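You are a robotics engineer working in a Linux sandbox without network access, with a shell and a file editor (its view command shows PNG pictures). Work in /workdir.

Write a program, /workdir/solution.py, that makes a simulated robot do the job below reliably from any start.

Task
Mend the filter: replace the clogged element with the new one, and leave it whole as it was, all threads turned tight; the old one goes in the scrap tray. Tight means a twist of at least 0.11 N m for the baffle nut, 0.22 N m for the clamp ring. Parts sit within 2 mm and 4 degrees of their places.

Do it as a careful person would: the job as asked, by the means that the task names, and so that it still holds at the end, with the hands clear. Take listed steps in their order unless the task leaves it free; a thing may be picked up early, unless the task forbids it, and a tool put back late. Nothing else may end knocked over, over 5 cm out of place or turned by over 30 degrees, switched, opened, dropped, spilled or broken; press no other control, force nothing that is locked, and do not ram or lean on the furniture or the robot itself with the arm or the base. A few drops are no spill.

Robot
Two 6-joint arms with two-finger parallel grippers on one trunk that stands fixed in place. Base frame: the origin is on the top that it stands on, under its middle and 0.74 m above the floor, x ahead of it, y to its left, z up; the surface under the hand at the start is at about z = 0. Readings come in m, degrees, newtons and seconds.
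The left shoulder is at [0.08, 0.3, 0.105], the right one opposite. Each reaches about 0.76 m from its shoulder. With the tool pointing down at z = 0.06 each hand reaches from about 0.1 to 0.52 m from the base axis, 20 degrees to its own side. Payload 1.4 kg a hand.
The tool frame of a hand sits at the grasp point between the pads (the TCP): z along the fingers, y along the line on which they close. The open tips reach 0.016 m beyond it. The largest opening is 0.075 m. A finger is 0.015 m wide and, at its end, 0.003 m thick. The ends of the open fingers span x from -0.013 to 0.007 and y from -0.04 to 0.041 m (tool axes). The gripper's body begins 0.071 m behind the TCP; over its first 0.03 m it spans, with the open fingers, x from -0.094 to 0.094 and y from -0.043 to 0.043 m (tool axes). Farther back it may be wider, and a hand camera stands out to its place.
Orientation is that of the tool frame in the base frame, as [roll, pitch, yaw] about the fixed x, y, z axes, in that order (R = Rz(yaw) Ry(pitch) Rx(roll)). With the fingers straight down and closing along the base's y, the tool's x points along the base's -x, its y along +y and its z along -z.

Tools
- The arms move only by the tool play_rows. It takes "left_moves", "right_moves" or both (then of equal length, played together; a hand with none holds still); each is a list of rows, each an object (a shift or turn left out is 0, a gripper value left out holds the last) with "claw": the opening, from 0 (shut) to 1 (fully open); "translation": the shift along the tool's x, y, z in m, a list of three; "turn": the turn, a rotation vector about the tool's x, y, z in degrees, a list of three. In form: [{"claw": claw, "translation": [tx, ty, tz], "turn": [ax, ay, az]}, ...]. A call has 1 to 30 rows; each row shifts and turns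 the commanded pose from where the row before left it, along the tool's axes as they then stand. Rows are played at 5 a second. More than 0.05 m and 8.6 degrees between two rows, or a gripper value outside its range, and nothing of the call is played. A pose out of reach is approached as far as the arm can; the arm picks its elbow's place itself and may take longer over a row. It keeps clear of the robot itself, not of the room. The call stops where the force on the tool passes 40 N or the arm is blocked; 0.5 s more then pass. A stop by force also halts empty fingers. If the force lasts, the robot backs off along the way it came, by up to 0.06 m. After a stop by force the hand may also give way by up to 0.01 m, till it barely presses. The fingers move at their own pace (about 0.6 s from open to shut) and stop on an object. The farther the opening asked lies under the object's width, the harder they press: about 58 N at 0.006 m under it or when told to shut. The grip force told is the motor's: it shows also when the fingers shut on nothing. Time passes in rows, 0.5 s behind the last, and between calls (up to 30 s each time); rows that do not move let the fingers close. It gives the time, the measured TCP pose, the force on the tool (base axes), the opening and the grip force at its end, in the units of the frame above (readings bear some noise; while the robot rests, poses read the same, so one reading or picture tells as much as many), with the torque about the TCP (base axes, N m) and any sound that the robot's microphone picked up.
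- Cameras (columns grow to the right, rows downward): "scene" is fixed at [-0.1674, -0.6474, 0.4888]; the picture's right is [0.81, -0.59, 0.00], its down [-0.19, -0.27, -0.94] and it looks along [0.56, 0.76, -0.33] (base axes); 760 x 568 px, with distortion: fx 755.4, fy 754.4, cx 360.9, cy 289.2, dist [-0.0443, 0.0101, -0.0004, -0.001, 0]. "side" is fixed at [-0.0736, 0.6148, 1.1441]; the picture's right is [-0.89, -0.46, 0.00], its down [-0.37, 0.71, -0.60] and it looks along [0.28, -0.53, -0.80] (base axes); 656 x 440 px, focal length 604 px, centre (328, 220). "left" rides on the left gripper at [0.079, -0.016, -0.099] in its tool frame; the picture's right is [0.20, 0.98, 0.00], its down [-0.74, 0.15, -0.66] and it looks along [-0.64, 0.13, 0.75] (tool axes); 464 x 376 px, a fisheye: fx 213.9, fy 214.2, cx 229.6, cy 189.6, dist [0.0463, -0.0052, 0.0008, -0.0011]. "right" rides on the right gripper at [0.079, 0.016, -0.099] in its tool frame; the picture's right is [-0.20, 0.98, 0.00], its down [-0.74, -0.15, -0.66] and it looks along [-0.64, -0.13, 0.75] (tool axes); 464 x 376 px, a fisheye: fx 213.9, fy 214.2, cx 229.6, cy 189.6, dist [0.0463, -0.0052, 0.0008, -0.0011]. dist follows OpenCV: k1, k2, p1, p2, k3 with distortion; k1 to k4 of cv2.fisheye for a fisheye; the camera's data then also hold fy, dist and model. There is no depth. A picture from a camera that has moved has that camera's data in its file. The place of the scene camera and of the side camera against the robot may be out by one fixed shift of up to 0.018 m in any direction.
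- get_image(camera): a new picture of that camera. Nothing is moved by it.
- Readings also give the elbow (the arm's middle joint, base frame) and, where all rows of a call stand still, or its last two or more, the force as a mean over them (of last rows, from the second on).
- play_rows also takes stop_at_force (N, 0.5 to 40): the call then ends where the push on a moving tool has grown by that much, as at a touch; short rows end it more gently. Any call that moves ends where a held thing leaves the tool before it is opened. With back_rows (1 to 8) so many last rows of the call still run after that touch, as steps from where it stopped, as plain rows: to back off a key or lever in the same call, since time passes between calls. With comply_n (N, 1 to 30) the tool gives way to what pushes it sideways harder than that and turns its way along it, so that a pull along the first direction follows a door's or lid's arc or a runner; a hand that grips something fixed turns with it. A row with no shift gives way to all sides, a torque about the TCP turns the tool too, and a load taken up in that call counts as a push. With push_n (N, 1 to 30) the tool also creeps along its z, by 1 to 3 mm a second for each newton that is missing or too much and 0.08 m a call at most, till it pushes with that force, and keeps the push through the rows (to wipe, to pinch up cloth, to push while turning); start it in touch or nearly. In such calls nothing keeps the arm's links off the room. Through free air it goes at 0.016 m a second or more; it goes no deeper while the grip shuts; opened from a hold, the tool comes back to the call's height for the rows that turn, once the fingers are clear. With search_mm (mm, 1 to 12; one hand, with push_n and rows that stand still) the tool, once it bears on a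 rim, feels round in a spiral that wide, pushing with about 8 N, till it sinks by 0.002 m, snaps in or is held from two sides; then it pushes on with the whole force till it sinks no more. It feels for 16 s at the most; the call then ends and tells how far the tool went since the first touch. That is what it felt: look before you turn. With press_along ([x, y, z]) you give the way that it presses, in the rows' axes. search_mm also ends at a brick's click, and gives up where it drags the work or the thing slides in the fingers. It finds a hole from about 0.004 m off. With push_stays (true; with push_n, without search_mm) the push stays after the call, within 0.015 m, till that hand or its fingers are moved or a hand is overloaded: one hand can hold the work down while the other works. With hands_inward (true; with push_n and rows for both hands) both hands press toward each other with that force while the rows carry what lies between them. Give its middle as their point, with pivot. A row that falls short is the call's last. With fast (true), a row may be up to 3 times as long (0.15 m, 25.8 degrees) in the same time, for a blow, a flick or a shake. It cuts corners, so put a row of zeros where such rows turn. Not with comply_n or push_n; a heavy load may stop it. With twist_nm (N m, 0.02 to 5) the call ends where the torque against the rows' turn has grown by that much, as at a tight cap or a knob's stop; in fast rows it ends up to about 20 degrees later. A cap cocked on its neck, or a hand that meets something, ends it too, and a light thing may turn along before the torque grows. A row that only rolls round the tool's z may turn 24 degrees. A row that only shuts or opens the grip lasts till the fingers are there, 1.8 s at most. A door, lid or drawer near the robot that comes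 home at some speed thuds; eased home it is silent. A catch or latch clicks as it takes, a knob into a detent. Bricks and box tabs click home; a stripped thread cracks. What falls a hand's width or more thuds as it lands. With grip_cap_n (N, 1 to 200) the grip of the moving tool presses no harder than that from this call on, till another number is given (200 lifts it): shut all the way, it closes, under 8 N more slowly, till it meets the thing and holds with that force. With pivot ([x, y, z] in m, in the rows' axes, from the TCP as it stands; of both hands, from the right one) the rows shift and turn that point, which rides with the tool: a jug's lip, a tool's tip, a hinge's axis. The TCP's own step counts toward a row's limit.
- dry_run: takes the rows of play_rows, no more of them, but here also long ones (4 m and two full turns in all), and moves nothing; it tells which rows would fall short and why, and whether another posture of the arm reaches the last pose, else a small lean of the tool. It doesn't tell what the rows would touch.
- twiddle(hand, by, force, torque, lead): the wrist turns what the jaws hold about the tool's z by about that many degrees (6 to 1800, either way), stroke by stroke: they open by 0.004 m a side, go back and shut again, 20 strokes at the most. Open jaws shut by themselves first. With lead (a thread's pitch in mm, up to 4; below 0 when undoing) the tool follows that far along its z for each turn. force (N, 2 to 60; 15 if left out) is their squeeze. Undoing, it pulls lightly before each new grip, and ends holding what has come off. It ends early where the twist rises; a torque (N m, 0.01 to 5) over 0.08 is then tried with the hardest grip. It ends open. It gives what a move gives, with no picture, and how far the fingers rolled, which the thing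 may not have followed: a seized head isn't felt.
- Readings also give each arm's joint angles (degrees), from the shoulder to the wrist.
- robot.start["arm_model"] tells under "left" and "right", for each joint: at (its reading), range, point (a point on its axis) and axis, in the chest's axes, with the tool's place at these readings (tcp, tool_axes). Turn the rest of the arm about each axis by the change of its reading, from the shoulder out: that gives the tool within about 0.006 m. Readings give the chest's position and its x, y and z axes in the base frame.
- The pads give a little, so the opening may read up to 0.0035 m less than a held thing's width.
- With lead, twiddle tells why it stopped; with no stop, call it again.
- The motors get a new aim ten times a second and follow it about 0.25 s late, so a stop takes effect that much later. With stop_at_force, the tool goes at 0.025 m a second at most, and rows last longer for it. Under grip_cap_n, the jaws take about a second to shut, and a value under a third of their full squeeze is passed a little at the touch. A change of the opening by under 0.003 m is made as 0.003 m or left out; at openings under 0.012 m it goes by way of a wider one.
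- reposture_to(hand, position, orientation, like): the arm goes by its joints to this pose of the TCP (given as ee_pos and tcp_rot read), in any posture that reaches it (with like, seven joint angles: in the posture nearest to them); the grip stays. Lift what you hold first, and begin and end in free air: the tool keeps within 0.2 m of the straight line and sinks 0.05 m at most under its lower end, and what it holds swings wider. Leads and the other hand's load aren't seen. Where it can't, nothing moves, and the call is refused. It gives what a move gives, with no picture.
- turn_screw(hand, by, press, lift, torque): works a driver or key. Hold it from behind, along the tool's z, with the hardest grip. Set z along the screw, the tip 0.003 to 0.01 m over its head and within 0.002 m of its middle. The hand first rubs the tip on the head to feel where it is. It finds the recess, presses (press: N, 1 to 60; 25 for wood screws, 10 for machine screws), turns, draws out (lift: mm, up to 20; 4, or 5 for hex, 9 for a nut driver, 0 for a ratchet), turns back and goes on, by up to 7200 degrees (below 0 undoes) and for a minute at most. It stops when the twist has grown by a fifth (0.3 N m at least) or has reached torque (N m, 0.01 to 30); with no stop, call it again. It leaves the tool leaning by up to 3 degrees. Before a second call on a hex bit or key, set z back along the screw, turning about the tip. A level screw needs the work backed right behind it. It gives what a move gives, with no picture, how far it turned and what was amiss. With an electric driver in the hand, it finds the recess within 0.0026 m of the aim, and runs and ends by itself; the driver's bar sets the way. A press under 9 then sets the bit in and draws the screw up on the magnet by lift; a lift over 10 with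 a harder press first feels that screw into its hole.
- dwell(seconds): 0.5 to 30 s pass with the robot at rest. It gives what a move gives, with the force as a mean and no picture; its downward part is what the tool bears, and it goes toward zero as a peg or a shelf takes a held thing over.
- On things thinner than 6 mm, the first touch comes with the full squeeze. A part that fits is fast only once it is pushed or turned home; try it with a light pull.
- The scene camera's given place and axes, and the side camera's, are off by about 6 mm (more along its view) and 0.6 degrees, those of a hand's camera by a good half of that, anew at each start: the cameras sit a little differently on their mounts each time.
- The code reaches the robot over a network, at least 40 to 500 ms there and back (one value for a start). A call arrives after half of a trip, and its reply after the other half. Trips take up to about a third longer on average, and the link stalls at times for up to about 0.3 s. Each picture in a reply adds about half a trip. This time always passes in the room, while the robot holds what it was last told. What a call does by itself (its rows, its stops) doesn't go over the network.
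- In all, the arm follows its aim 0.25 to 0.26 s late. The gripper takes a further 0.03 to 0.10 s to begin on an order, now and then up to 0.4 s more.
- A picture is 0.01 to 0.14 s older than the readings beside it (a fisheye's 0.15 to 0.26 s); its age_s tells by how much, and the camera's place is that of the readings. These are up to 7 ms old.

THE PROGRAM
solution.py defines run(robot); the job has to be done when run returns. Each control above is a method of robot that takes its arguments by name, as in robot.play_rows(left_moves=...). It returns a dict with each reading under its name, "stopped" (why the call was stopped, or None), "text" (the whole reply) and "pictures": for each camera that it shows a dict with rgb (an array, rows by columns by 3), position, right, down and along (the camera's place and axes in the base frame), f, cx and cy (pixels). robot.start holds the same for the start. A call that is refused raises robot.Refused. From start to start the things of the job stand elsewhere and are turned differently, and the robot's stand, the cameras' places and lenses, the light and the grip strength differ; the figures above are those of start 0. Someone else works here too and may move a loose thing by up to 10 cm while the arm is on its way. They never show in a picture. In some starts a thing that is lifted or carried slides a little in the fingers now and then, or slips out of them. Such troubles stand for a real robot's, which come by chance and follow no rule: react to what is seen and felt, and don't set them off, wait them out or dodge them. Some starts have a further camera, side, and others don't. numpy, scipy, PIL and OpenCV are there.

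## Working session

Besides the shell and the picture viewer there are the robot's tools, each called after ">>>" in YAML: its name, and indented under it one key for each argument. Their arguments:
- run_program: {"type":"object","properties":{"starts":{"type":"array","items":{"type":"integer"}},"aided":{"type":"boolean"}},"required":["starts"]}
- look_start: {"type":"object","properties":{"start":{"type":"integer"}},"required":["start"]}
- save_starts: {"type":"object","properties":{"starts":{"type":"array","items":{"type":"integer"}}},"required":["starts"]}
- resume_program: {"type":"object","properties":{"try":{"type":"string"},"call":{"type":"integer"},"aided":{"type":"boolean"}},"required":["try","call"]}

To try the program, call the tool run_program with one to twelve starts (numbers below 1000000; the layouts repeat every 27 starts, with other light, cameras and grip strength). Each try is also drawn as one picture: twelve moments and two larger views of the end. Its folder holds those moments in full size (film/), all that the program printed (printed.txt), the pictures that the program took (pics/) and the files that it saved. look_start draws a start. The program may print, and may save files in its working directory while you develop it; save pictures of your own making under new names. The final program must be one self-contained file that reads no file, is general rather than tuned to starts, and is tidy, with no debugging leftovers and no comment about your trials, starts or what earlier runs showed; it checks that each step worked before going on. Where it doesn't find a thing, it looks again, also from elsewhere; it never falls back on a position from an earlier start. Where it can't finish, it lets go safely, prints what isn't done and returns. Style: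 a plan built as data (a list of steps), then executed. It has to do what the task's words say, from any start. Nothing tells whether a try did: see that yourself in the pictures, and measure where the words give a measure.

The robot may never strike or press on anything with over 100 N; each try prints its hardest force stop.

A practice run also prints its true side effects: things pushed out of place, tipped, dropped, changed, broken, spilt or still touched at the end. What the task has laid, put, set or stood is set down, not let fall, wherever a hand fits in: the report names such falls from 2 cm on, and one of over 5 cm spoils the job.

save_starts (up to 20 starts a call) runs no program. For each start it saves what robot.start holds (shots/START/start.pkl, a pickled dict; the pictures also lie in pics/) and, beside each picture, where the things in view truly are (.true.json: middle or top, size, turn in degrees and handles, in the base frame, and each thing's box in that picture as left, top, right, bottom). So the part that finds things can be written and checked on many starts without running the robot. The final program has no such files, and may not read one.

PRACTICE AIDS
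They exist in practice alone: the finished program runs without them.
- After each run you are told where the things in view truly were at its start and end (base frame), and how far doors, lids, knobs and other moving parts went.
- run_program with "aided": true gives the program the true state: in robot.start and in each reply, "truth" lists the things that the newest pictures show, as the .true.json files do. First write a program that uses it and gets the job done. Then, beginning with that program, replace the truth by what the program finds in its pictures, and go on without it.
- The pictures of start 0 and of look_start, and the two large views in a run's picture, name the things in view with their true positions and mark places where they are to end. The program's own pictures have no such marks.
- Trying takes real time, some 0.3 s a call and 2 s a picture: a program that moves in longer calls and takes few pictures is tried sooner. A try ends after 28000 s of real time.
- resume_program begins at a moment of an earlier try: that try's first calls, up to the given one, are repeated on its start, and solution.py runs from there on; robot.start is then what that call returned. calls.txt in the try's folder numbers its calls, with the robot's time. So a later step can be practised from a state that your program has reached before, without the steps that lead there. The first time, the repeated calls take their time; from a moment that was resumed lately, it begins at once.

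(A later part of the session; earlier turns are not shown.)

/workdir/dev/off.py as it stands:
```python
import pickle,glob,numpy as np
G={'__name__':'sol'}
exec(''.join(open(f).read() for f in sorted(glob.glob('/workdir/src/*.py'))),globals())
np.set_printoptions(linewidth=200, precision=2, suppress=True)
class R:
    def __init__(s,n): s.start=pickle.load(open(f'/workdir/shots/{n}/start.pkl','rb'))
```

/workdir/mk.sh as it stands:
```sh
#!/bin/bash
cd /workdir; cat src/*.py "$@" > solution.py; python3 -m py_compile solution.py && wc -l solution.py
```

```bash
cd /workdir; cat dev/main.py dev/dbg.py dev/evalfit.py dev/log.sh dev/ck.py
```

```text
import time, traceback
TRUTH = {}
NAMES = {RING: 'clamp ring', BOWL: 'filter bowl', NUT: 'baffle nut', OLD: 'clogged element', NEW: 'new element'}
def _image(self, **kw):
    self.n += 1
    r = self._r.get_image(**kw); TRUTH.clear(); TRUTH.update({t['name']: t for t in r.get('truth', [])}); return r
Counted.get_image = _image
def true_of(job, part):
    t = TRUTH.get(NAMES[part])
    if t is None or getattr(job, 'F', None) is None: return None
    return job.bench.site.place(np.array(t['centre']) - job.F), t['tilt'], t['yaw']
def brief(x):
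    if isinstance(x, (Part,)): return x.name
    if isinstance(x, Thread): return x.part.name
    if isinstance(x, Arm): return x.side
    if isinstance(x, Frame): return str((x.p * 1e3).round(1)) + (' tilt %.0f@%.0f' % (tilt_of(x), bearing(x.R[:, 2])) if tilt_of(x) > 3 else '')
    if isinstance(x, Goal): return 'goal' + str((x.point * 1e3).round(0)) + (' tilt %d' % x.tilt if x.tilt else '')
    if isinstance(x, (float, np.floating)): return '%.4g' % x
    if isinstance(x, tuple): return '(' + ' '.join(brief(y) for y in x) + ')'
    if isinstance(x, (View, Hold, list)): return '.'
    return str(x)
def traced(name, after=None, args=True):
    f = getattr(Job, name)
    def g(job, *a, **k):
        r = f(job, *a, **k)
        extra = after(job, r, *a) if after else ''
        if extra is not None: print(f'  [{job.robot.n}]', name, *map(brief, a if args else ()), '->', brief(r), extra)
        return r
    setattr(Job, name, g)
_look = Job.look
def _keeping(job, arm):
    n = len(arm.fixes); v = _look(job, arm)
    keep(arm, v, f'{arm.robot.n}:' + sys._getframe(1).f_code.co_name + '<' + sys._getframe(2).f_code.co_name)
    SHOTS[-1].update(truth={NAMES[p]: true_of(job, p) for p in NAMES} if job.bench.site else {}, fixed=len(arm.fixes) > n,
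                     hold=arm.hold and (arm.hold.part.name, arm.hold.middle.copy(), arm.hold.lean + arm.hold.tilt))
    return v
Job.look = _keeping
SHARE = [0]
_fl = fit_looks
def fit_looks(*a):
    r = _fl(*a); SHARE[0] = r[1]; return r
def _err(job, frame, part):
    t = true_of(job, part)
    return ('' if t is None else f'err {(frame.p - t[0]) * 1e3}' if frame else f'true {t[0] * 1e3}') + (f' true tilt {t[1]}' if t and t[1] > 2 else '') + f' share {SHARE[0]:.2f}' + ('' if SHOTS[-1]['fixed'] else ' nofix')
def _held(job, r, arm, *a):
    h = arm.hold; t = true_of(job, h.part)
    return f'hold {(h.middle * 1e3).round(1)} lean {h.lean:.1f} share {SHARE[0]:.2f}' + ('' if t is None else f' true {(arm.pose().local(t[0]) * 1e3).round(1)} tilt {t[1]}')
traced('trace', lambda job, r, view, part, *a: part.name + ' ' + _err(job, r, part), False)
traced('measure', lambda job, r, arm, part, z: _err(job, job.bench.places.get(part), part))
traced('examine', lambda job, r, parts, near: f'{near[:2] * 1e3} ' + ' | '.join(f'{p.name} {brief(job.bench.places.get(p))} {_err(job, job.bench.places.get(p), p)}' for p in parts), False)
traced('refit', _held)
traced('approach', lambda job, r, *a: f'lean {hold_of(a[0], r[1], a[1]).lean:.0f} q {r[0].q.round(0)}')
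traced('carry'); traced('note_tray', lambda job, r, *a: brief(job.bench.tray) if r > .2 and job.active.hold else None)
_off = Job.comes_off
def _pull(job):
    n = len(open('log.txt').readlines()); r = _off(job); L = open('log.txt').readlines()
    z = [float(l.split('p=[')[1].split(']')[0].split(',')[2]) for l in L[n - 1:n + 1]]
    print(f'  [{job.robot.n}] pull {r} rise {(z[1] - z[0]) * 1e3:.1f} f', L[n].split('f=')[1].split(']')[0]); return r
Job.comes_off = _pull
traced('feel', lambda job, r, arm, z, roll: f'at {(job.bench.site.local(arm.pose().place(arm.hold.middle)) * 1e3).round(1)}')
TQ = []
traced('stroke', lambda job, r, th, a, b, *k: TQ.append(job.main.reply[job.main.side + '_torque'][2]) if abs(a - b) < 9 else None)
traced('tighten', lambda job, r, *a: (str(TQ), TQ.clear())[0])
NUMBER = [0]
_go = Job.go
def _dropping_go(job, arm, goal, opening):
    # development only: let the held part fall part of the way along a carry, in motion
    if arm.hold and NUMBER[0] in DROPS and goal is not None and (path := job.bench.route(arm, goal, opening)):
        share = DROPS.pop(NUMBER[0]) or RNG[0].uniform(0.2, 0.9)
        rows = [row for row, _ in arm.rows(arm.lead(path)[0])]
        k = int(share * len(rows)); rows = rows[:k + 3]; rows[k]['claw'] = 1.0
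        hold, arm.hold = arm.hold, None
        for i in range(0, len(rows), 30): arm.read(job.robot.play_rows(**{arm.side + '_moves': rows[i:i + 30]}))
        print('  TEST DROP at', (arm.pose().place(hold.middle) - job.bench.site.p) * 1e3, 'share %.2f' % share)
        arm.aim_known = False
        raise Dropped('test drop of the ' + hold.part.name)
    return _go(job, arm, goal, opening)
RNG = []
Job.go = _dropping_go
_recover = Job.recover
def _noting_recover(job):
    ckpt(job.robot, 'trouble%d' % job.robot.n, (job, NUMBER[0])); return _recover(job)
Job.recover = _noting_recover
def run(robot):
    first, said = 0, []
    if RESUME:
        robot, (job, first) = restore(robot, '/workdir/runs/' + RESUME)
        if 'trouble' in RESUME: _recover(job)
    else:
        robot = Counted(robot); job = Job(robot)
        T = {t['name']: t for t in robot.start.get('truth', [])}
        job.F = np.array(T['clamp ring']['centre']) * [1, 1, 0] if 'clamp ring' in T else None
    RNG.append(np.random.default_rng(int(abs(sum(robot.start['right_ee_pos'])) * 1e4) + SPIN))
    global print
    def print(*a, **k):
        if str(a[0]).startswith(('Trying', 'DONE', 'NOT')): said.append(' '.join(map(str, a)).replace('Trying to ', '')[:110])
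        sys.stdout.write(' '.join(map(str, a)) + '\n')
    try:
        for number in range(first, min(LAST, len(PLAN))):
            step = PLAN[number]; NUMBER[0] = number
            ckpt(robot, str(number), (job, number))
            print(f'STEP {number} [{robot.n}] t={max(a.reply["time_s"] for a in job.arms)} cpu={time.process_time():.0f}', step[0])
            if not perform(job, *step):
                print('NOT DONE', step[0]); break
        else: print('DONE', robot.n)
    except Exception: traceback.print_exc(file=sys.stdout); said.append('EXCEPTION')
    sys.stdout.write(' ' * 2700 + '>> ' + ' / '.join([x for x in said if 'test drop' not in x][:3] + said[3:][-1:]) + '\n')
    save(site=job.bench.site and (job.bench.site.p, job.bench.site.R))
RESUME, LAST, DROPS, SPIN = None, 9, {5: 0, 6: 0, 7: 0, 8: 0}, 0
import pickle
np.set_printoptions(linewidth=200, precision=2, suppress=True)
SHOTS = []
def truth(robot, cam):
    r = robot.get_image(camera=cam)
    return {t['name']: t for t in r.get('truth', [])}
def show(a, tag, goal=None):
    P = a.pose(); r = a.reply
    e = '' if goal is None else f' err={(P.p-goal.p)*1e3} rot={turn_of(P.R@goal.R.T)}'
    lag = '' if a.command is None else f' lag={a.command-a.motors}'
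    print(f"{tag} t={r['time_s']} p={P.p*1e3}{e}{lag} f={r[a.side+'_contact_force']} tq={r[a.side+'_torque']} o={a.opening} g={r[a.side+'_finger_force']} {r['stopped'] or ''}", *[f'{k}:{v}' for k, v in r.items() if 'sound' in k or 'hear' in k])
def keep(a, view, tag):
    v = view; t = a.pose()
    SHOTS.append(dict(tag=tag, side=a.side, tool=(t.p, t.R), q=a.q, opening=a.opening, view=dict(rgb=v.rgb.clip(0, 255).astype(np.uint8) if len(SHOTS) < 200 else None, position=v.t, right=v.R[:, 0], down=v.R[:, 1], along=v.R[:, 2], f=v.focal[0], fy=v.focal[1], cx=v.centre[0], cy=v.centre[1], dist=v.k)))
def save(**k):
    pickle.dump((SHOTS[:200], k), open('shots.pkl', 'wb'))
class Counted:
    def __init__(self, robot, n=0): self._r, self.n, self.start = robot, n, robot.start
    def __getattr__(self, k):
        if k == 'Refused': return self._r.Refused
        f = getattr(self._r, k)
        def g(**kw):
            self.n += 1
            r = f(**kw)
            if k == 'play_rows':
                s = 'left' if 'left_moves' in kw else 'right'
                extra = {x: y for x, y in r.items() if 'sound' in x or 'hear' in x or 'micro' in x}
                open('log.txt', 'a').write(f"{self.n} t={r['time_s']} {s[0]} {sys._getframe(2).f_code.co_name}<{sys._getframe(3).f_code.co_name} n={len(kw[s + '_moves'])} p={r[s + '_ee_pos']} o={r[s + '_opening']} g={r[s + '_finger_force']} f={r[s + '_contact_force']} tq={r[s + '_torque']} {r['stopped'] or ''} {extra or ''}\n")
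                if extra or r['stopped']: print(f'  [{self.n}] !!', r['stopped'], extra, 'o', r[s + '_opening'])
            return r
        return g
import io, sys, types
class _P(pickle.Pickler):
    def persistent_id(self, o):
        if isinstance(o, Counted): return 'robot'
        if isinstance(o, type) and globals().get(o.__name__) is o and o.__module__ == Frame.__module__: return 'cls:' + o.__name__
        if isinstance(o, (Part, Thread)): return 'cls:' + [k for k, v in globals().items() if v is o][0]
        if isinstance(o, dict) and 'pictures' in o and 'text' in o: return ('reply', {k: v for k, v in o.items() if k != 'pictures'})
def ckpt(robot, name, state):
    b = io.BytesIO(); _P(b).dump((robot.n, state)); open(f'ck_{name}.pkl', 'wb').write(b.getvalue())

def restore(robot, path):
    robot = Counted(robot)
    class U(pickle.Unpickler):
        def persistent_load(self, i):
            if isinstance(i, tuple): return i[1]
            return robot if i == 'robot' else globals()[i[4:]]
    robot.n, state = U(open(path, 'rb')).load()
    return robot, state
exec(open('/workdir/dev/ld.py').read())
import collections, os
PARTS={'clamp ring':RING,'filter bowl':BOWL,'baffle nut':NUT,'clogged element':OLD,'new element':NEW}
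NAME={v:k for k,v in PARTS.items()}; BYNAME={p.name:p for p in PARTS.values()}
def make(s,r,k):
    o=Shot(); o.__dict__.update(s); o.run=r
    o.view=View(s['view']); o.view.rgb=s['view']['rgb'].astype(np.float32); o.tool=Frame(*s['tool']); o.site=k['site'] and Frame(*k['site'])
    o.view.hand=[o.tool.place(x) for x in fingers(FINGER_BULK,o.opening)+[PALM]]
    o.n=int(s['tag'].split(':')[0]); o.kind=s['tag'].split(':')[1]
    return o
def shots(runs,kinds=None,upto=620):
    for r in runs.split():
        for d in sorted(glob.glob(f'/workdir/runs/{r}_start*/shots.pkl' if '_' not in r else f'/workdir/runs/{r}/shots.pkl')):
            S,k=pickle.load(open(d,'rb'))
            for s in S:
                n,kind=s['tag'].split(':')
                if int(n)<upto and (kinds is None or any(x in kind for x in kinds)): yield make(s,d.split('/')[-2],k)
# usage: dev/log.sh 028_start2 [from-step] [lines]
grep -a -v '^ *$\|pull\|note_tray\|>> ' /workdir/runs/$1/printed.txt | sed -n "/^STEP ${2:-5} /,\$p" | sed 's/clogged element/OLD/g;s/new element/NEW/g;s/baffle nut/NUT/g;s/clamp ring/RING/g;s/  */ /g;s/\[ /[/g;s/ \]/]/g;s/Trying to [^:]*:/!!/' | cut -c1-170 | head -${3:-60}
exec(open('/workdir/dev/off.py').read())
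def unpack(path):
    class U(pickle.Unpickler):
        def persistent_load(self, i):
            if isinstance(i, tuple): return i[1]
            return None if i == 'robot' else globals()[i[4:]]
    return U(open('/workdir/runs/'+path, 'rb')).load()
```

```bash
cd /workdir; ./mk.sh; cp solution.py dev/baseline1.py; for s in 6 12 22; do echo "== $s"; bash dev/log.sh 028_start$s 5 45; done
```

```text
1727 solution.py
== 6
STEP 5 [241] t=498.9 cpu=9 set the NUT aside
 [242] !! None {'heard': 'thud'} o 0.0747
 TEST DROP at [110.47 -231.62 125.93] share 0.45
!! test drop of the NUT.
 [257] examine -> True [308.93 -303.2] NUT [311.9 -246.4 18.6] tilt 55@70 err [1.91 -1.58 1.63] true tilt 125 share 0.38 nofix
 [261] approach NUT [311.9 -246.4 18.6] tilt 55@70 . -> (right [312.5 -244.7 28.5] tilt 170@-110) lean 45 q [26. 15. 104. 71. 96. -44.]
 [263] trace -> [311.9 -245.1 18.4] tilt 55@68 NUT err [1.92 -0.32 1.43] true tilt 125 share 0.67
 [267] trace -> [310.7 -245.3 18.4] tilt 55@68 NUT err [0.76 -0.48 1.4] true tilt 125 share 0.58
 [273] carry right goal[287. -420. 8.] -> 0 
 [275] refit right -> . hold [-0.7 -0. 9.6] lean 42.1 share 1.00 true [1.1 4.1 11.8] tilt 179
 [293] examine -> True [287.3 -417.8] NUT [292.4 -422.9 16.] tilt 33@178 err [-0.68 -3.95 8.04] true tilt 180 share 0.20 nofix
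STEP 6 [293] t=586.2 cpu=15 put the OLD in the scrap tray
 [299] approach OLD [198.8 -72.4 72.] . -> (left [198.8 -72.4 82.] tilt 165@-63) lean 15 q [66. 19. 81. 63. 89. 1.]
 [312] !! None {'heard': 'thud'} o 0.075
 TEST DROP at [-29.58 255.8 104.17] share 0.75
!! test drop of the OLD.
 [327] examine -> True [172.28 183.5] OLD [169.7 185.1 24.7] err [-0.84 4.63 2.65] share 0.48 nofix
 [331] approach OLD [169.7 185.1 24.7] . -> (left [169.7 185.1 34.7] tilt 165@-1) lean 15 q [34. -27. 137. 57. 96. 30.]
 [333] trace -> [169. 184.8 23.8] OLD err [-1.45 4.28 1.8] share 1.00
 [336] trace -> [168.8 185.1 24.3] OLD err [-1.67 4.62 2.28] share 0.97
 [342] carry left goal[173. 181. 22.] -> 30 
 [344] refit left -> . hold [3.5 0.3 10.6] lean 15.6 share 1.00 true [3.5 -3.8 13.1] tilt 1
 [350] trace -> [171. 183.3 22.3] OLD err [0.42 4.84 0.34] share 1.00
STEP 7 [350] t=677.4 cpu=21 put the NEW on the stem
 [356] approach NEW [320.8 -100.2 18.] . -> (right [320.8 -100.2 28.] tilt 165@91) lean 15 q [38. 16. 98. 57. 79. -52.]
 [358] trace -> [321. -101.7 17.6] NEW err [1.65 -1.56 -0.43] share 0.97
 [362] trace -> [321.1 -102. 17.3] NEW err [1.66 -1.91 -0.74] share 1.00
 TEST DROP at [122.7 -30.63 108.02] share 0.20
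!! test drop of the NEW.
 [384] examine -> True [321.7 -102.97] NEW [290.2 -126.5 12.7] tilt 91@40 err [0.52 -0.84 -1.26] true tilt 90 share 0.22
 [388] approach NEW [290.2 -126.5 12.7] tilt 91@40 . -> (right [284.8 -131.1 19.8] tilt 135@40) lean -44 q [39. -19. 146. 9. 91. -2.]
 [390] trace -> [288. -126.5 14.1] tilt 91@40 NEW err [-1.65 -0.77 0.05] true tilt 90 share 1.00 nofix
 [394] trace -> [288.4 -126.2 14.1] tilt 91@40 NEW err [-1.34 -0.51 0.06] true tilt 90 share 0.84 nofix
 [400] carry right goal[217. -520. 18.] -> -90 
 [402] refit right -> . hold [3.2 0.6 6.4] lean -43.2 share 0.92 true [0.8 -4.1 15.5] tilt 1
 [420] examine -> True [211.66 -526.57] NEW [214.6 -516.7 20.9] err [-2.22 -3.64 2.9] share 0.20 nofix
 [424] approach NEW [214.6 -516.7 20.9] . -> (right [214.6 -516.7 30.9] tilt 165@-48) lean 16 q [-50. -10. 126. 50. 91. -3.]
 [426] trace -> [215.6 -517. 20.3] NEW err [-1.31 -4. 2.28] share 0.89 nofix
 [430] trace -> [216. -517.9 20.6] NEW err [-0.91 -4.91 2.58] share 0.93 nofix
 [437] carry right goal[199. -72. 72.] -> 0 
 [439] refit right -> . hold [2.6 -0. 10.9] lean 14.4 share 1.00 true [2.5 0.4 12.1] tilt 1
 [445] feel right 0.113 0 -> True at [0.4 0.5 111.3]
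 [451] feel right 0.072 0 -> False at [0.7 0.2 75.]
 [455] refit right -> . hold [3.9 0. 12.8] lean 12.8 share 0.97 true [3.5 0.9 14.6] tilt 1
 [460] feel right 0.113 0 -> True at [0.9 0.4 110.3]
== 12
STEP 5 [250] t=553.9 cpu=9 set the NUT aside
 [251] !! None {'heard': 'thud'} o 0.075
 TEST DROP at [70.02 -55. 134.84] share 0.24
!! test drop of the NUT.
 [267] examine -> True [323.04 -152.91] NUT [445. -157.3 13.5] tilt 28@18 err [0.86 0.41 5.52] true tilt 180 share 0.83
!! no hand can get at the NUT.
!! no hand can get at the NUT.
!! no hand can get at the NUT.
!! no hand can get at the NUT.
!! no hand can get at the NUT.
NOT DONE set the NUT aside
== 22
STEP 5 [250] t=500.1 cpu=8 set the NUT aside
 [251] !! None {'heard': 'thud'} o 0.0749
 TEST DROP at [66.45 93.45 136.31] share 0.47
!! test drop of the NUT.
 [266] examine -> False [318.13 101.81] NUT None true [296.86 74.73 12.] share 0.29
 [289] examine -> True [206.87 63.1] NUT [297.6 77.7 18.8] tilt 32@9 err [0.7 2.93 6.8] share 0.15
 [294] approach NUT [297.6 77.7 18.8] tilt 32@9 . -> (left [298.8 77.9 23.6] tilt 165@-171) lean 17 q [26. 24. 94. 72. 81. 38.]
 [296] trace -> [297.6 75.2 18.4] tilt 32@18 NUT err [0.71 0.5 6.42] share 0.68
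 [299] trace -> [298. 76.7 17.9] tilt 32@33 NUT err [1.16 1.94 5.92] share 0.56
 [307] carry left goal[372. 137. 8.] -> 0 
 [309] refit left -> . hold [-1.5 1.3 9.5] lean 20.7 share 0.74 true [-0.7 -1. 11.8] tilt 33
 [316] trace -> [372.2 138. 6.9] NUT err [1.01 1.04 -1.11] share 0.82
STEP 6 [316] t=606.0 cpu=17 put the OLD in the scrap tray
 [319] approach OLD [251.3 8. 72.] . -> (left [251.3 8. 82.] tilt 165@-56) lean 15 q [52. 5. 100. 57. 90. 0.]
 [331] !! None {'heard': 'thud'} o 0.0749
 TEST DROP at [75.35 160.59 143.08] share 0.35
!! test drop of the OLD.
 [346] examine -> True [327.05 168.82] OLD [318.6 92.2 15.4] tilt 95@95 err [0. 3.63 1.36] true tilt 90 share 0.11 nofix
 [352] approach OLD [318.6 92.2 15.4] tilt 95@95 . -> (right [319.2 85.8 23.] tilt 140@95) lean -45 q [51. 35. 75. 42. 63. -39.]
 [354] trace -> [314.6 89.2 14.] tilt 95@95 OLD err [-3.98 0.62 0.01] true tilt 90 share 0.87 nofix
 [357] trace -> [313.4 85.4 12.1] tilt 95@94 OLD err [-5.22 -3.26 -1.89] true tilt 90 share 0.67 nofix
 [362] carry right goal[291. 155. 18.] -> 120 
 [364] refit right -> . hold [-3.2 0.3 11.4] lean -46.9 share 1.00 true [-3.1 2.7 22.] tilt 7
!! the right arm finds no clear way back.
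!! the right arm finds no clear way back.
!! the right arm finds no clear way back.
!! the right arm finds no clear way back.
!! the right arm finds no clear way back.
NOT DONE put the OLD in the scrap tray
```

>>> run_program:
  starts: [100,101,102,103,104,105,106,107,108,109,110,111]

```text
start 100: the program ran to its end; ended at 1329 s after 655 calls; force stops 0; side effects: none; picture: runs/029_start100/film.png
truly, at the start (base frame, m): new element middle [0.188, -0.082, 0.018], turned -81.0 degrees; filter bowl middle [0.26, 0.0, 0.098], turned -90.0 degrees; baffle nut middle [0.26, 0.0, 0.098], turned -90.0 degrees; clamp ring middle [0.26, 0.0, 0.057], turned -90.0 degrees; clogged element middle [0.26, 0.0, 0.072], turned -90.0 degrees; scrap top [0.324, 0.229, 0.004], turned -98.0 degrees; scrap tray middle [0.324, 0.229, 0.015], turned -98.0 degrees; filter leaflet middle [0.589, 0.0, 0.234], turned -90.0 degrees
truly, at the end (base frame, m): new element middle [0.26, 0.0, 0.072], turned -112.0 degrees; filter bowl middle [0.26, 0.001, 0.098], turned -91.0 degrees; baffle nut middle [0.26, 0.0, 0.098], turned -67.0 degrees; clamp ring middle [0.26, 0.0, 0.057], turned -74.0 degrees; clogged element middle [0.322, 0.23, 0.022], turned -49.0 degrees; scrap top [0.324, 0.229, 0.004], turned -98.0 degrees; scrap tray middle [0.324, 0.229, 0.015], turned -98.0 degrees
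Trying to set the bowl and the ring aside: the right arm fell short of its aim.
Trying to set the bowl and the ring aside: the right arm fell short of its aim.
Trying to set the bowl and the ring aside: the right arm fell short of its aim.
Trying to set the bowl and the ring aside: the right arm fell short of its aim.
The filter is mended.

start 101: the program ran to its end; ended at 1151 s after 568 calls; force stops 0; side effects: none; picture: runs/029_start101/film.png
truly, at the start (base frame, m): new element middle [0.301, -0.194, 0.018], turned 7.0 degrees; filter bowl middle [0.21, -0.05, 0.098], turned -90.0 degrees; baffle nut middle [0.21, -0.05, 0.098], turned -90.0 degrees; clamp ring middle [0.21, -0.05, 0.057], turned -90.0 degrees; clogged element middle [0.21, -0.05, 0.072], turned -90.0 degrees; scrap top [0.212, 0.191, 0.004], turned -108.0 degrees; filter leaflet middle [0.541, -0.05, 0.234], turned -89.0 degrees; scrap tray middle [0.212, 0.191, 0.015], turned -108.0 degrees
truly, at the end (base frame, m): new element middle [0.21, -0.05, 0.072], turned -50.0 degrees; filter bowl middle [0.21, -0.049, 0.098], turned -89.0 degrees; baffle nut middle [0.21, -0.05, 0.098], turned -59.0 degrees; clamp ring middle [0.21, -0.05, 0.057], turned -56.0 degrees; clogged element middle [0.209, 0.193, 0.022], turned -27.0 degrees; scrap top [0.212, 0.191, 0.004], turned -108.0 degrees; scrap tray middle [0.212, 0.191, 0.015], turned -108.0 degrees; filter leaflet middle [0.541, -0.05, 0.234], turned -89.0 degrees
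The filter is mended.

start 102: the program ran to its end; ended at 1221 s after 629 calls; force stops 0; side effects: none; picture: runs/029_start102/film.png
truly, at the start (base frame, m): new element middle [0.207, -0.168, 0.018], turned 94.0 degrees; filter bowl middle [0.26, 0.0, 0.098], turned -90.0 degrees; baffle nut middle [0.26, 0.0, 0.098], turned -90.0 degrees; clamp ring middle [0.26, 0.0, 0.057], turned -90.0 degrees; clogged element middle [0.26, 0.0, 0.072], turned -90.0 degrees; scrap top [0.255, 0.262, 0.004], turned -74.0 degrees; scrap tray middle [0.255, 0.262, 0.015], turned -74.0 degrees; filter leaflet middle [0.589, 0.0, 0.234], turned -90.0 degrees
truly, at the end (base frame, m): new element middle [0.259, 0.0, 0.072], turned 130.0 degrees; filter bowl middle [0.261, 0.0, 0.098], turned -90.0 degrees; baffle nut middle [0.26, 0.0, 0.098], turned 7.0 degrees; clamp ring middle [0.26, 0.0, 0.057], turned -79.0 degrees; clogged element middle [0.258, 0.26, 0.022], turned -12.0 degrees; scrap top [0.255, 0.262, 0.004], turned -74.0 degrees; scrap tray middle [0.255, 0.262, 0.015], turned -74.0 degrees
The filter is mended.

start 103: the program ran to its end; ended at 842 s after 356 calls; force stops 0; side effects: none; picture: runs/029_start103/film.png
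truly, at the start (base frame, m): new element middle [0.217, -0.105, 0.018], turned 116.0 degrees; filter bowl middle [0.26, 0.05, 0.098], turned -90.0 degrees; baffle nut middle [0.26, 0.05, 0.098], turned -90.0 degrees; clamp ring middle [0.26, 0.05, 0.057], turned -90.0 degrees; clogged element middle [0.26, 0.05, 0.072], turned -90.0 degrees; scrap top [0.297, 0.346, 0.004], turned -79.0 degrees; scrap tray middle [0.297, 0.346, 0.015], turned -79.0 degrees; filter leaflet middle [0.589, 0.05, 0.234], turned -90.0 degrees
truly, at the end (base frame, m): new element middle [0.293, 0.196, 0.018], turned -71.0 degrees; filter bowl middle [0.125, 0.059, 0.047], turned -116.0 degrees; baffle nut middle [0.38, 0.204, 0.008], turned 177.0 degrees; clamp ring middle [0.125, 0.058, 0.01], turned -96.0 degrees; clogged element middle [0.298, 0.341, 0.022], turned -27.0 degrees; scrap top [0.297, 0.346, 0.004], turned -79.0 degrees; scrap tray middle [0.297, 0.346, 0.015], turned -79.0 degrees; filter leaflet middle [0.589, 0.05, 0.234], turned -90.0 degrees
Trying to put the new element on the stem: the new element slipped out of the fingers.
Trying to put the new element on the stem: the right arm finds no clear way back.
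Trying to put the new element on the stem: the right arm finds no clear way back.
Trying to put the new element on the stem: the right arm finds no clear way back.
Trying to put the new element on the stem: the right arm finds no clear way back.
Trying to put the new element on the stem: the right arm finds no clear way back.
Trying to take the hands clear: the right arm finds no clear way back.
Trying to take the hands clear: the right arm finds no clear way back.
Trying to take the hands clear: the right arm finds no clear way back.
Trying to take the hands clear: the right arm finds no clear way back.
Trying to take the hands clear: the right arm finds no clear way back.
Trying to take the hands clear: the right arm finds no clear way back.
Not done: put the new element on the stem; start the baffle nut on its thread; tighten the baffle nut; see that the baffle nut is down; put the bowl back; have the clamp ring round the bowl; start the clamp ring on its thread; tighten the clamp ring; see that the clamp ring is down.

start 104: the program ran to its end; ended at 1272 s after 581 calls; force stops 0; side effects: none; picture: runs/029_start104/film.png
truly, at the start (base frame, m): new element middle [0.255, -0.118, 0.018], turned -132.0 degrees; filter bowl middle [0.21, 0.0, 0.098], turned -90.0 degrees; baffle nut middle [0.21, 0.0, 0.098], turned -90.0 degrees; clamp ring middle [0.21, 0.0, 0.057], turned -90.0 degrees; clogged element middle [0.21, 0.0, 0.072], turned -90.0 degrees; scrap top [0.314, 0.169, 0.004], turned -60.0 degrees; scrap tray middle [0.314, 0.169, 0.015], turned -60.0 degrees; filter leaflet middle [0.539, 0.0, 0.234], turned -90.0 degrees
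truly, at the end (base frame, m): new element middle [0.21, -0.001, 0.072], turned -110.0 degrees; filter bowl middle [0.21, 0.0, 0.098], turned -76.0 degrees; baffle nut middle [0.21, 0.0, 0.098], turned -68.0 degrees; clamp ring middle [0.21, 0.0, 0.057], turned -66.0 degrees; clogged element middle [0.31, 0.171, 0.022], turned -55.0 degrees; scrap top [0.314, 0.169, 0.004], turned -60.0 degrees; scrap tray middle [0.314, 0.169, 0.015], turned -60.0 degrees; filter leaflet middle [0.539, 0.0, 0.234], turned -90.0 degrees
The filter is mended.

start 105: the program ran to its end; ended at 1377 s after 624 calls; force stops 0; side effects: none; picture: runs/029_start105/film.png
truly, at the start (base frame, m): new element middle [0.269, -0.206, 0.018], turned -159.0 degrees; filter bowl middle [0.26, 0.0, 0.098], turned -90.0 degrees; baffle nut middle [0.26, 0.0, 0.098], turned -90.0 degrees; clamp ring middle [0.26, 0.0, 0.057], turned -90.0 degrees; clogged element middle [0.26, 0.0, 0.072], turned -90.0 degrees; scrap top [0.254, 0.175, 0.004], turned -98.0 degrees; scrap tray middle [0.254, 0.175, 0.015], turned -98.0 degrees; filter leaflet middle [0.589, 0.0, 0.234], turned -90.0 degrees
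truly, at the end (base frame, m): new element middle [0.26, -0.001, 0.072], turned -128.0 degrees; filter bowl middle [0.26, 0.0, 0.098], turned -84.0 degrees; baffle nut middle [0.26, 0.0, 0.098], turned -61.0 degrees; clamp ring middle [0.26, 0.0, 0.057], turned -77.0 degrees; clogged element middle [0.253, 0.176, 0.022], turned -67.0 degrees; scrap top [0.254, 0.175, 0.004], turned -98.0 degrees; scrap tray middle [0.254, 0.175, 0.015], turned -98.0 degrees
The filter is mended.

start 106: the program ran to its end; ended at 1009 s after 501 calls; force stops 0; side effects: none; picture: runs/029_start106/film.png
truly, at the start (base frame, m): new element middle [0.053, 0.103, 0.018], turned -130.0 degrees; filter bowl middle [0.26, 0.0, 0.098], turned -90.0 degrees; baffle nut middle [0.26, 0.0, 0.098], turned -90.0 degrees; clamp ring middle [0.26, 0.0, 0.057], turned -90.0 degrees; clogged element middle [0.26, 0.0, 0.072], turned -90.0 degrees; scrap top [0.347, 0.215, 0.004], turned -51.0 degrees; scrap tray middle [0.347, 0.215, 0.015], turned -51.0 degrees; filter leaflet middle [0.578, -0.001, 0.234], turned -90.0 degrees
truly, at the end (base frame, m): new element middle [0.078, 0.071, 0.014], turned -138.0 degrees; filter bowl middle [0.126, -0.058, 0.047], turned -76.0 degrees; baffle nut middle [0.3, -0.173, 0.008], turned -173.0 degrees; clamp ring middle [0.125, -0.059, 0.01], turned -31.0 degrees; clogged element middle [0.345, 0.217, 0.022], turned -50.0 degrees; scrap top [0.347, 0.215, 0.004], turned -51.0 degrees; scrap tray middle [0.347, 0.215, 0.015], turned -51.0 degrees
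Trying to put the new element on the stem: the new element slipped out of the fingers.
Trying to put the new element on the stem: no hand can get at the new element.
Trying to put the new element on the stem: no hand can get at the new element.
Trying to put the new element on the stem: no hand can get at the new element.
Trying to put the new element on the stem: no hand can get at the new element.
Trying to put the new element on the stem: no hand can get at the new element.
Not done: put the new element on the stem; start the baffle nut on its thread; tighten the baffle nut; see that the baffle nut is down; put the bowl back; have the clamp ring round the bowl; start the clamp ring on its thread; tighten the clamp ring; see that the clamp ring is down.

start 107: the program ran to its end; ended at 1254 s after 613 calls; force stops 1, the hardest at 40 N; side effects: none; picture: runs/029_start107/film.png
truly, at the start (base frame, m): new element middle [0.373, -0.048, 0.018], turned -69.0 degrees; filter bowl middle [0.26, 0.05, 0.098], turned -90.0 degrees; baffle nut middle [0.26, 0.05, 0.098], turned -90.0 degrees; clamp ring middle [0.26, 0.05, 0.057], turned -90.0 degrees; clogged element middle [0.26, 0.05, 0.072], turned -90.0 degrees; scrap top [0.238, 0.254, 0.004], turned -75.0 degrees; scrap tray middle [0.238, 0.254, 0.015], turned -75.0 degrees; filter leaflet middle [0.589, 0.05, 0.234], turned -90.0 degrees
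truly, at the end (base frame, m): new element middle [0.26, 0.05, 0.072], turned 14.0 degrees; filter bowl middle [0.26, 0.05, 0.098], turned -87.0 degrees; baffle nut middle [0.26, 0.05, 0.098], turned -170.0 degrees; clamp ring middle [0.26, 0.05, 0.057], turned -62.0 degrees; clogged element middle [0.239, 0.256, 0.022], turned -23.0 degrees; scrap top [0.238, 0.254, 0.004], turned -75.0 degrees; scrap tray middle [0.238, 0.254, 0.015], turned -75.0 degrees; filter leaflet middle [0.589, 0.05, 0.234], turned -90.0 degrees
Trying to put the bowl back: the left arm was held up (stopped in row 3 (left hand): the force on the tool passed its limit at 40 N (the readings are from after the stop); the commanded pose is now the measured one).
The filter is mended.

start 108: the program ran to its end; ended at 1156 s after 558 calls; force stops 0; side effects: none; picture: runs/029_start108/film.png
truly, at the start (base frame, m): new element middle [0.388, -0.193, 0.018], turned 177.0 degrees; filter bowl middle [0.26, -0.05, 0.098], turned -90.0 degrees; baffle nut middle [0.26, -0.05, 0.098], turned -90.0 degrees; clamp ring middle [0.26, -0.05, 0.057], turned -90.0 degrees; clogged element middle [0.26, -0.05, 0.072], turned -90.0 degrees; scrap top [0.177, 0.148, 0.004], turned -95.0 degrees; scrap tray middle [0.177, 0.148, 0.015], turned -95.0 degrees; filter leaflet middle [0.589, -0.05, 0.234], turned -90.0 degrees
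truly, at the end (base frame, m): new element middle [0.26, -0.051, 0.072], turned -148.0 degrees; filter bowl middle [0.26, -0.05, 0.098], turned -90.0 degrees; baffle nut middle [0.26, -0.05, 0.098], turned -71.0 degrees; clamp ring middle [0.26, -0.05, 0.057], turned -70.0 degrees; clogged element middle [0.174, 0.154, 0.022], turned -45.0 degrees; scrap top [0.177, 0.148, 0.004], turned -95.0 degrees; scrap tray middle [0.177, 0.148, 0.015], turned -95.0 degrees; filter leaflet middle [0.589, -0.05, 0.234], turned -90.0 degrees
The filter is mended.

start 109: the program ran to its end; ended at 1182 s after 557 calls; force stops 0; side effects: none; picture: runs/029_start109/film.png
truly, at the start (base frame, m): new element middle [0.339, -0.025, 0.018], turned 115.0 degrees; filter bowl middle [0.26, 0.1, 0.098], turned -90.0 degrees; baffle nut middle [0.26, 0.1, 0.098], turned -90.0 degrees; clamp ring middle [0.26, 0.1, 0.057], turned -90.0 degrees; clogged element middle [0.26, 0.1, 0.072], turned -90.0 degrees; scrap top [0.27, 0.277, 0.004], turned -96.0 degrees; scrap tray middle [0.27, 0.277, 0.015], turned -96.0 degrees; filter leaflet middle [0.589, 0.1, 0.234], turned -90.0 degrees
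truly, at the end (base frame, m): new element middle [0.26, 0.101, 0.072], turned 119.0 degrees; filter bowl middle [0.26, 0.101, 0.098], turned -89.0 degrees; baffle nut middle [0.26, 0.1, 0.098], turned -65.0 degrees; clamp ring middle [0.26, 0.1, 0.057], turned -76.0 degrees; clogged element middle [0.269, 0.278, 0.022], turned -51.0 degrees; scrap top [0.27, 0.277, 0.004], turned -96.0 degrees; scrap tray middle [0.27, 0.277, 0.015], turned -96.0 degrees; filter leaflet middle [0.589, 0.1, 0.234], turned -90.0 degrees
The filter is mended.

start 110: the program ran to its end; ended at 1160 s after 603 calls; force stops 0; side effects: none; picture: runs/029_start110/film.png
truly, at the start (base frame, m): new element middle [0.128, 0.024, 0.018], turned -143.0 degrees; filter bowl middle [0.26, 0.0, 0.098], turned -90.0 degrees; baffle nut middle [0.26, 0.0, 0.098], turned -90.0 degrees; clamp ring middle [0.26, 0.0, 0.057], turned -90.0 degrees; clogged element middle [0.26, 0.0, 0.072], turned -90.0 degrees; scrap top [0.241, 0.21, 0.004], turned -63.0 degrees; scrap tray middle [0.241, 0.21, 0.015], turned -63.0 degrees; filter leaflet middle [0.589, 0.0, 0.234], turned -90.0 degrees
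truly, at the end (base frame, m): new element middle [0.26, 0.0, 0.072], turned -123.0 degrees; filter bowl middle [0.26, 0.001, 0.098], turned -90.0 degrees; baffle nut middle [0.26, 0.0, 0.098], turned -74.0 degrees; clamp ring middle [0.26, 0.0, 0.057], turned -41.0 degrees; clogged element middle [0.241, 0.213, 0.022], turned -29.0 degrees; scrap top [0.241, 0.21, 0.004], turned -63.0 degrees; scrap tray middle [0.241, 0.21, 0.015], turned -63.0 degrees
The filter is mended.

start 111: the program ran to its end; ended at 1387 s after 574 calls; force stops 0; side effects: none; picture: runs/029_start111/film.png
truly, at the start (base frame, m): new element middle [0.145, -0.058, 0.018], turned -115.0 degrees; filter bowl middle [0.26, 0.0, 0.098], turned -90.0 degrees; baffle nut middle [0.26, 0.0, 0.098], turned -90.0 degrees; clamp ring middle [0.26, 0.0, 0.057], turned -90.0 degrees; clogged element middle [0.26, 0.0, 0.072], turned -90.0 degrees; scrap top [0.185, 0.177, 0.004], turned -101.0 degrees; scrap tray middle [0.185, 0.177, 0.015], turned -101.0 degrees; filter leaflet middle [0.589, 0.0, 0.234], turned -90.0 degrees
truly, at the end (base frame, m): new element middle [0.261, 0.0, 0.072], turned -131.0 degrees; filter bowl middle [0.261, 0.0, 0.098], turned -89.0 degrees; baffle nut middle [0.26, 0.0, 0.098], turned -79.0 degrees; clamp ring middle [0.26, 0.0, 0.057], turned -65.0 degrees; clogged element middle [0.184, 0.178, 0.022], turned -48.0 degrees; scrap top [0.185, 0.177, 0.004], turned -101.0 degrees; scrap tray middle [0.185, 0.177, 0.015], turned -101.0 degrees
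The filter is mended.
```

```bash
cd /workdir; sed -i '$ s/.*/RESUME, LAST, DROPS, SPIN = None, 99, {}, 0/' dev/main.py; ./mk.sh dev/dbg.py dev/main.py; grep -a -l "slipped out" runs/*/printed.txt | while read f; do echo $f $(grep -a "slipped out" $f | grep -av '>>' | cut -c1-110); done
```

```text
1885 solution.py
runs/023_start1/printed.txt Trying to put the clogged element in the scrap tray: the clogged element slipped out of the fingers.
runs/026_start15/printed.txt Trying to put the new element on the stem: the new element slipped out of the fingers. Trying to put the new element on the stem: the new element slipped out of the fingers.
runs/027_start15/printed.txt Trying to put the clogged element in the scrap tray: the clogged element slipped out of the fingers.
runs/028_start2/printed.txt Trying to put the clogged element in the scrap tray: the clogged element slipped out of the fingers. Trying to put the clogged element in the scrap tray: the clogged element slipped out of the fingers.
runs/029_start103/printed.txt Trying to put the new element on the stem: the new element slipped out of the fingers.
runs/029_start106/printed.txt Trying to put the new element on the stem: the new element slipped out of the fingers.
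```

>>> run_program:
  starts: [100,103,106,107]
  aided: true

```text
start 100: the program ran to its end; ended at 363 s after 215 calls; force stops 0; side effects: af bowl is still touched; picture: runs/030_start100/film.png
truly, at the start (base frame, m): new element middle [0.188, -0.082, 0.018], turned -81.0 degrees; filter bowl middle [0.26, 0.0, 0.098], turned -90.0 degrees; baffle nut middle [0.26, 0.0, 0.098], turned -90.0 degrees; clamp ring middle [0.26, 0.0, 0.057], turned -90.0 degrees; clogged element middle [0.26, 0.0, 0.072], turned -90.0 degrees; scrap top [0.324, 0.229, 0.004], turned -98.0 degrees; scrap tray middle [0.324, 0.229, 0.015], turned -98.0 degrees; filter leaflet middle [0.589, 0.0, 0.234], turned -90.0 degrees
truly, at the end (base frame, m): new element middle [0.188, -0.082, 0.018], turned -81.0 degrees; filter bowl middle [0.338, -0.168, 0.047], turned -123.0 degrees; baffle nut middle [0.26, 0.0, 0.098], turned -90.0 degrees; clamp ring middle [0.337, -0.168, 0.01], turned -99.0 degrees; clogged element middle [0.26, 0.0, 0.072], turned -90.0 degrees; scrap top [0.324, 0.229, 0.004], turned -98.0 degrees; scrap tray middle [0.324, 0.229, 0.015], turned -98.0 degrees; filter leaflet middle [0.589, 0.0, 0.234], turned -90.0 degrees
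                                                                                                                                                                                                                                                                                                                                                                                                                                                                                                                                                                                                                                                                                                                                                                                                                                                                                                                                                                                                                                                                                                                                                                                                                                                                                                                                                                                                                                                                                                                                                                                                                                                                                                                                                                                                                                                                                                                                                                                                                                                                                                                                                                                                                                                                                                                                >>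 set the bowl and the ring aside: the right arm fell short of its aim. / set the bowl and the ring aside: the right arm fell short of its aim. / set the bowl and the ring aside: the right arm fell short of its aim. / NOT DONE set the bowl and the ring aside

start 103: the program ran to its end; ended at 1354 s after 556 calls; force stops 0; side effects: none; picture: runs/030_start103/film.png
truly, at the start (base frame, m): new element middle [0.217, -0.105, 0.018], turned 116.0 degrees; filter bowl middle [0.26, 0.05, 0.098], turned -90.0 degrees; baffle nut middle [0.26, 0.05, 0.098], turned -90.0 degrees; clamp ring middle [0.26, 0.05, 0.057], turned -90.0 degrees; clogged element middle [0.26, 0.05, 0.072], turned -90.0 degrees; scrap top [0.297, 0.346, 0.004], turned -79.0 degrees; scrap tray middle [0.297, 0.346, 0.015], turned -79.0 degrees; filter leaflet middle [0.589, 0.05, 0.234], turned -90.0 degrees
truly, at the end (base frame, m): new element middle [0.26, 0.05, 0.072], turned 126.0 degrees; filter bowl middle [0.259, 0.05, 0.098], turned -88.0 degrees; baffle nut middle [0.26, 0.05, 0.098], turned -65.0 degrees; clamp ring middle [0.26, 0.05, 0.057], turned -75.0 degrees; clogged element middle [0.298, 0.34, 0.022], turned -28.0 degrees; scrap top [0.297, 0.346, 0.004], turned -79.0 degrees; scrap tray middle [0.297, 0.346, 0.015], turned -79.0 degrees; filter leaflet middle [0.589, 0.05, 0.234], turned -90.0 degrees
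                                                                                                                                                                                                                                                                                                                                                                                                                                                                                                                                                                                                                                                                                                                                                                                                                                                                                                                                                                                                                                                                                                                                                                                                                                                                                                                                                                                                                                                                                                                                                                                                                                                                                                                                                                                                                                                                                                                                                                                                                                                                                                                                                                                                                                                                                                                                                                                                                                                                                                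                                                                                        >> DONE 556

start 106: the program ran to its end; ended at 1168 s after 582 calls; force stops 0; side effects: none; picture: runs/030_start106/film.png
truly, at the start (base frame, m): new element middle [0.053, 0.103, 0.018], turned -130.0 degrees; filter bowl middle [0.26, 0.0, 0.098], turned -90.0 degrees; baffle nut middle [0.26, 0.0, 0.098], turned -90.0 degrees; clamp ring middle [0.26, 0.0, 0.057], turned -90.0 degrees; clogged element middle [0.26, 0.0, 0.072], turned -90.0 degrees; scrap top [0.347, 0.215, 0.004], turned -51.0 degrees; scrap tray middle [0.347, 0.215, 0.015], turned -51.0 degrees; filter leaflet middle [0.578, -0.001, 0.234], turned -90.0 degrees
truly, at the end (base frame, m): new element middle [0.26, 0.0, 0.072], turned -134.0 degrees; filter bowl middle [0.261, 0.0, 0.098], turned -90.0 degrees; baffle nut middle [0.26, 0.0, 0.098], turned -67.0 degrees; clamp ring middle [0.26, 0.0, 0.057], turned -56.0 degrees; clogged element middle [0.344, 0.217, 0.022], turned -51.0 degrees; scrap top [0.347, 0.215, 0.004], turned -51.0 degrees; scrap tray middle [0.347, 0.215, 0.015], turned -51.0 degrees
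                                                                                                                                                                                                                                                                                                                                                                                                                                                                                                                                                                                                                                                                                                                                                                                                                                                                                                                                                                                                                                                                                                                                                                                                                                                                                                                                                                                                                                                                                                                                                                                                                                                                                                                                                                                                                                                                                                                                                                                                                                                                                                                                                                                                                                                                                                                                                                                                                                                                                                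                                                                                        >> DONE 582

start 107: the program ran to its end; ended at 1176 s after 561 calls; force stops 0; side effects: none; picture: runs/030_start107/film.png
truly, at the start (base frame, m): new element middle [0.373, -0.048, 0.018], turned -69.0 degrees; filter bowl middle [0.26, 0.05, 0.098], turned -90.0 degrees; baffle nut middle [0.26, 0.05, 0.098], turned -90.0 degrees; clamp ring middle [0.26, 0.05, 0.057], turned -90.0 degrees; clogged element middle [0.26, 0.05, 0.072], turned -90.0 degrees; scrap top [0.238, 0.254, 0.004], turned -75.0 degrees; scrap tray middle [0.238, 0.254, 0.015], turned -75.0 degrees; filter leaflet middle [0.589, 0.05, 0.234], turned -90.0 degrees
truly, at the end (base frame, m): new element middle [0.259, 0.05, 0.072], turned -17.0 degrees; filter bowl middle [0.26, 0.05, 0.098], turned -80.0 degrees; baffle nut middle [0.26, 0.05, 0.098], turned -62.0 degrees; clamp ring middle [0.26, 0.05, 0.057], turned -76.0 degrees; clogged element middle [0.234, 0.255, 0.022], turned -23.0 degrees; scrap top [0.238, 0.254, 0.004], turned -75.0 degrees; scrap tray middle [0.238, 0.254, 0.015], turned -75.0 degrees; filter leaflet middle [0.589, 0.05, 0.234], turned -90.0 degrees
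                                                                                                                                                                                                                                                                                                                                                                                                                                                                                                                                                                                                                                                                                                                                                                                                                                                                                                                                                                                                                                                                                                                                                                                                                                                                                                                                                                                                                                                                                                                                                                                                                                                                                                                                                                                                                                                                                                                                                                                                                                                                                                                                                                                                                                                                                                                                                                                                                                                                                                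                                                                                        >> DONE 561
```

```bash
cd /workdir; bash dev/log.sh 030_start100 3 30; tail -22 runs/030_start100/log.txt | cut -c1-200
```

```text
STEP 3 [165] t=288.0 cpu=5 set the bowl and the ring aside
 [169] approach bowl [241.6 -26.9 98.] . -> (right [241.6 -26.9 100.] tilt 166@58) lean 14 q [55. 20. 68. 80. 90. -4.]
 [182] carry right goal[334. -189. 47.] -> 0 
 [184] refit right -> . hold [1. 0. 2.3] lean 14.1 share 0.42 true [9.6 1.8 29.] tilt 1
!! the right arm fell short of its aim.
 [188] carry right goal[334. -189. 47.] -> 0 
 [190] refit right -> . hold [1. 0. 2.3] lean 14.1 share 0.44 true [10.1 1.3 28.9] tilt 1
!! the right arm fell short of its aim.
 [194] carry right goal[334. -189. 47.] -> 0 
 [196] refit right -> . hold [1. 0. 2.3] lean 14.1 share 0.44 true [9.2 1.5 28.6] tilt 1
!! the right arm fell short of its aim.
 [200] carry right goal[334. -189. 47.] -> 0 
 [202] refit right -> . hold [1. 0. 2.3] lean 14.1 share 0.48 true [9.1 1.7 28.4] tilt 1
!! the right arm fell short of its aim.
 [206] carry right goal[334. -189. 47.] -> 0 
 [208] refit right -> . hold [1. 0. 2.3] lean 14.1 share 0.46 true [8.8 1.5 28.4] tilt 1
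!! the right arm fell short of its aim.
 [212] carry right goal[334. -189. 47.] -> 0 
 [214] refit right -> . hold [1. 0. 2.3] lean 14.1 share 0.42 true [8.8 1.2 28.3] tilt 1
!! the right arm fell short of its aim.
NOT DONE set the bowl and the ring aside
164 t=286.8 r line<comes_off n=3 p=[0.2643, -0.0056, 0.0808] o=0.0583 g=25.1 f=[1.6, 1.2, -0.4] tq=[-0.02, 0.01, 0.0]  
165 t=288.0 r undo<perform n=1 p=[0.2642, -0.0056, 0.0808] o=0.0751 g=0.0 f=[1.3, 1.2, -0.1] tq=[0.02, 0.01, 0.04]  
167 t=293.9 r go<_dropping_go n=19 p=[0.2672, -0.0049, 0.1758] o=0.0751 g=0.1 f=[-0.6, -0.3, -0.1] tq=[-0.04, 0.0, 0.01]  
168 t=295.1 r try_travel<approach n=1 p=[0.268, -0.0042, 0.1757] o=0.0629 g=0.1 f=[1.4, 1.0, -1.7] tq=[0.0, 0.01, -0.02]  
173 t=301.7 r line<pick n=16 p=[0.2705, -0.0087, 0.0972] o=0.0629 g=0.0 f=[-0.1, 0.7, 1.0] tq=[-0.05, 0.03, -0.03]  
176 t=304.9 r line<settle n=4 p=[0.2704, -0.0086, 0.0973] o=0.0629 g=0.0 f=[-1.2, -1.1, -0.7] tq=[0.03, 0.03, -0.04]  
177 t=306.4 r line<settle n=4 p=[0.2705, -0.0084, 0.0979] o=0.0629 g=0.1 f=[0.5, 0.2, -1.0] tq=[0.02, -0.02, 0.01]  
178 t=307.9 r line<settle n=4 p=[0.2686, -0.006, 0.0993] o=0.0629 g=0.1 f=[0.1, -0.2, -0.6] tq=[0.02, -0.01, 0.02]  
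179 t=309.6 r grip<pick n=1 p=[0.2685, -0.0057, 0.0995] o=0.0427 g=31.3 f=[0.1, 0.4, 0.1] tq=[-0.01, -0.01, 0.02]  
180 t=313.4 r line<lift n=15 p=[0.2694, -0.0044, 0.1667] o=0.0424 g=29.7 f=[-0.2, -1.8, -1.0] tq=[-0.01, -0.05, 0.01]  
182 t=319.1 r go<_dropping_go n=23 p=[0.3468, -0.1679, 0.092] o=0.0424 g=29.4 f=[0.6, 0.3, -0.1] tq=[-0.01, 0.07, 0.01]  
185 t=323.4 r line<set_down n=10 p=[0.343, -0.1689, 0.0742] o=0.0424 g=28.9 f=[-2.9, -1.1, 15.8] tq=[0.01, -0.02, 0.02]  
188 t=326.9 r go<_dropping_go n=7 p=[0.3468, -0.1701, 0.0909] o=0.0424 g=29.3 f=[-1.3, -1.1, -1.5] tq=[0.04, -0.01, -0.03]  
191 t=331.3 r line<set_down n=10 p=[0.3432, -0.1719, 0.0742] o=0.0424 g=29.8 f=[-2.5, 0.1, 17.1] tq=[0.09, 0.06, -0.05]  
194 t=334.8 r go<_dropping_go n=7 p=[0.3477, -0.1693, 0.0915] o=0.0424 g=29.6 f=[-2.2, -0.8, -0.6] tq=[0.01, -0.02, -0.03]  
197 t=339.3 r line<set_down n=10 p=[0.3448, -0.1706, 0.0743] o=0.0424 g=29.7 f=[-1.8, -1.3, 17.2] tq=[0.11, 0.03, 0.03]  
200 t=342.9 r go<_dropping_go n=7 p=[0.3469, -0.1696, 0.0924] o=0.0424 g=29.4 f=[-1.5, -0.6, -1.6] tq=[0.01, -0.03, 0.03]  
203 t=347.2 r line<set_down n=10 p=[0.3433, -0.1709, 0.0741] o=0.0424 g=29.5 f=[-2.3, -2.3, 16.7] tq=[0.01, 0.02, 0.01]  
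206 t=350.7 r go<_dropping_go n=7 p=[0.3476, -0.1691, 0.0931] o=0.0424 g=29.5 f=[-1.0, -1.1, -0.6] tq=[0.02, -0.03, 0.04]  
209 t=355.1 r line<set_down n=10 p=[0.3435, -0.1706, 0.0738] o=0.0424 g=29.1 f=[-2.1, -0.8, 17.5] tq=[0.12, 0.04, 0.0]  
212 t=358.5 r go<_dropping_go n=7 p=[0.3467, -0.17, 0.0911] o=0.0424 g=29.5 f=[-2.4, -0.8, -1.4] tq=[0.05, -0.03, -0.02]  
215 t=362.9 r line<set_down n=10 p=[0.3435, -0.1711, 0.0739] o=0.0424 g=29.4 f=[-1.4, -1.1, 17.2] tq=[0.16, 0.08, 0.01]  
```

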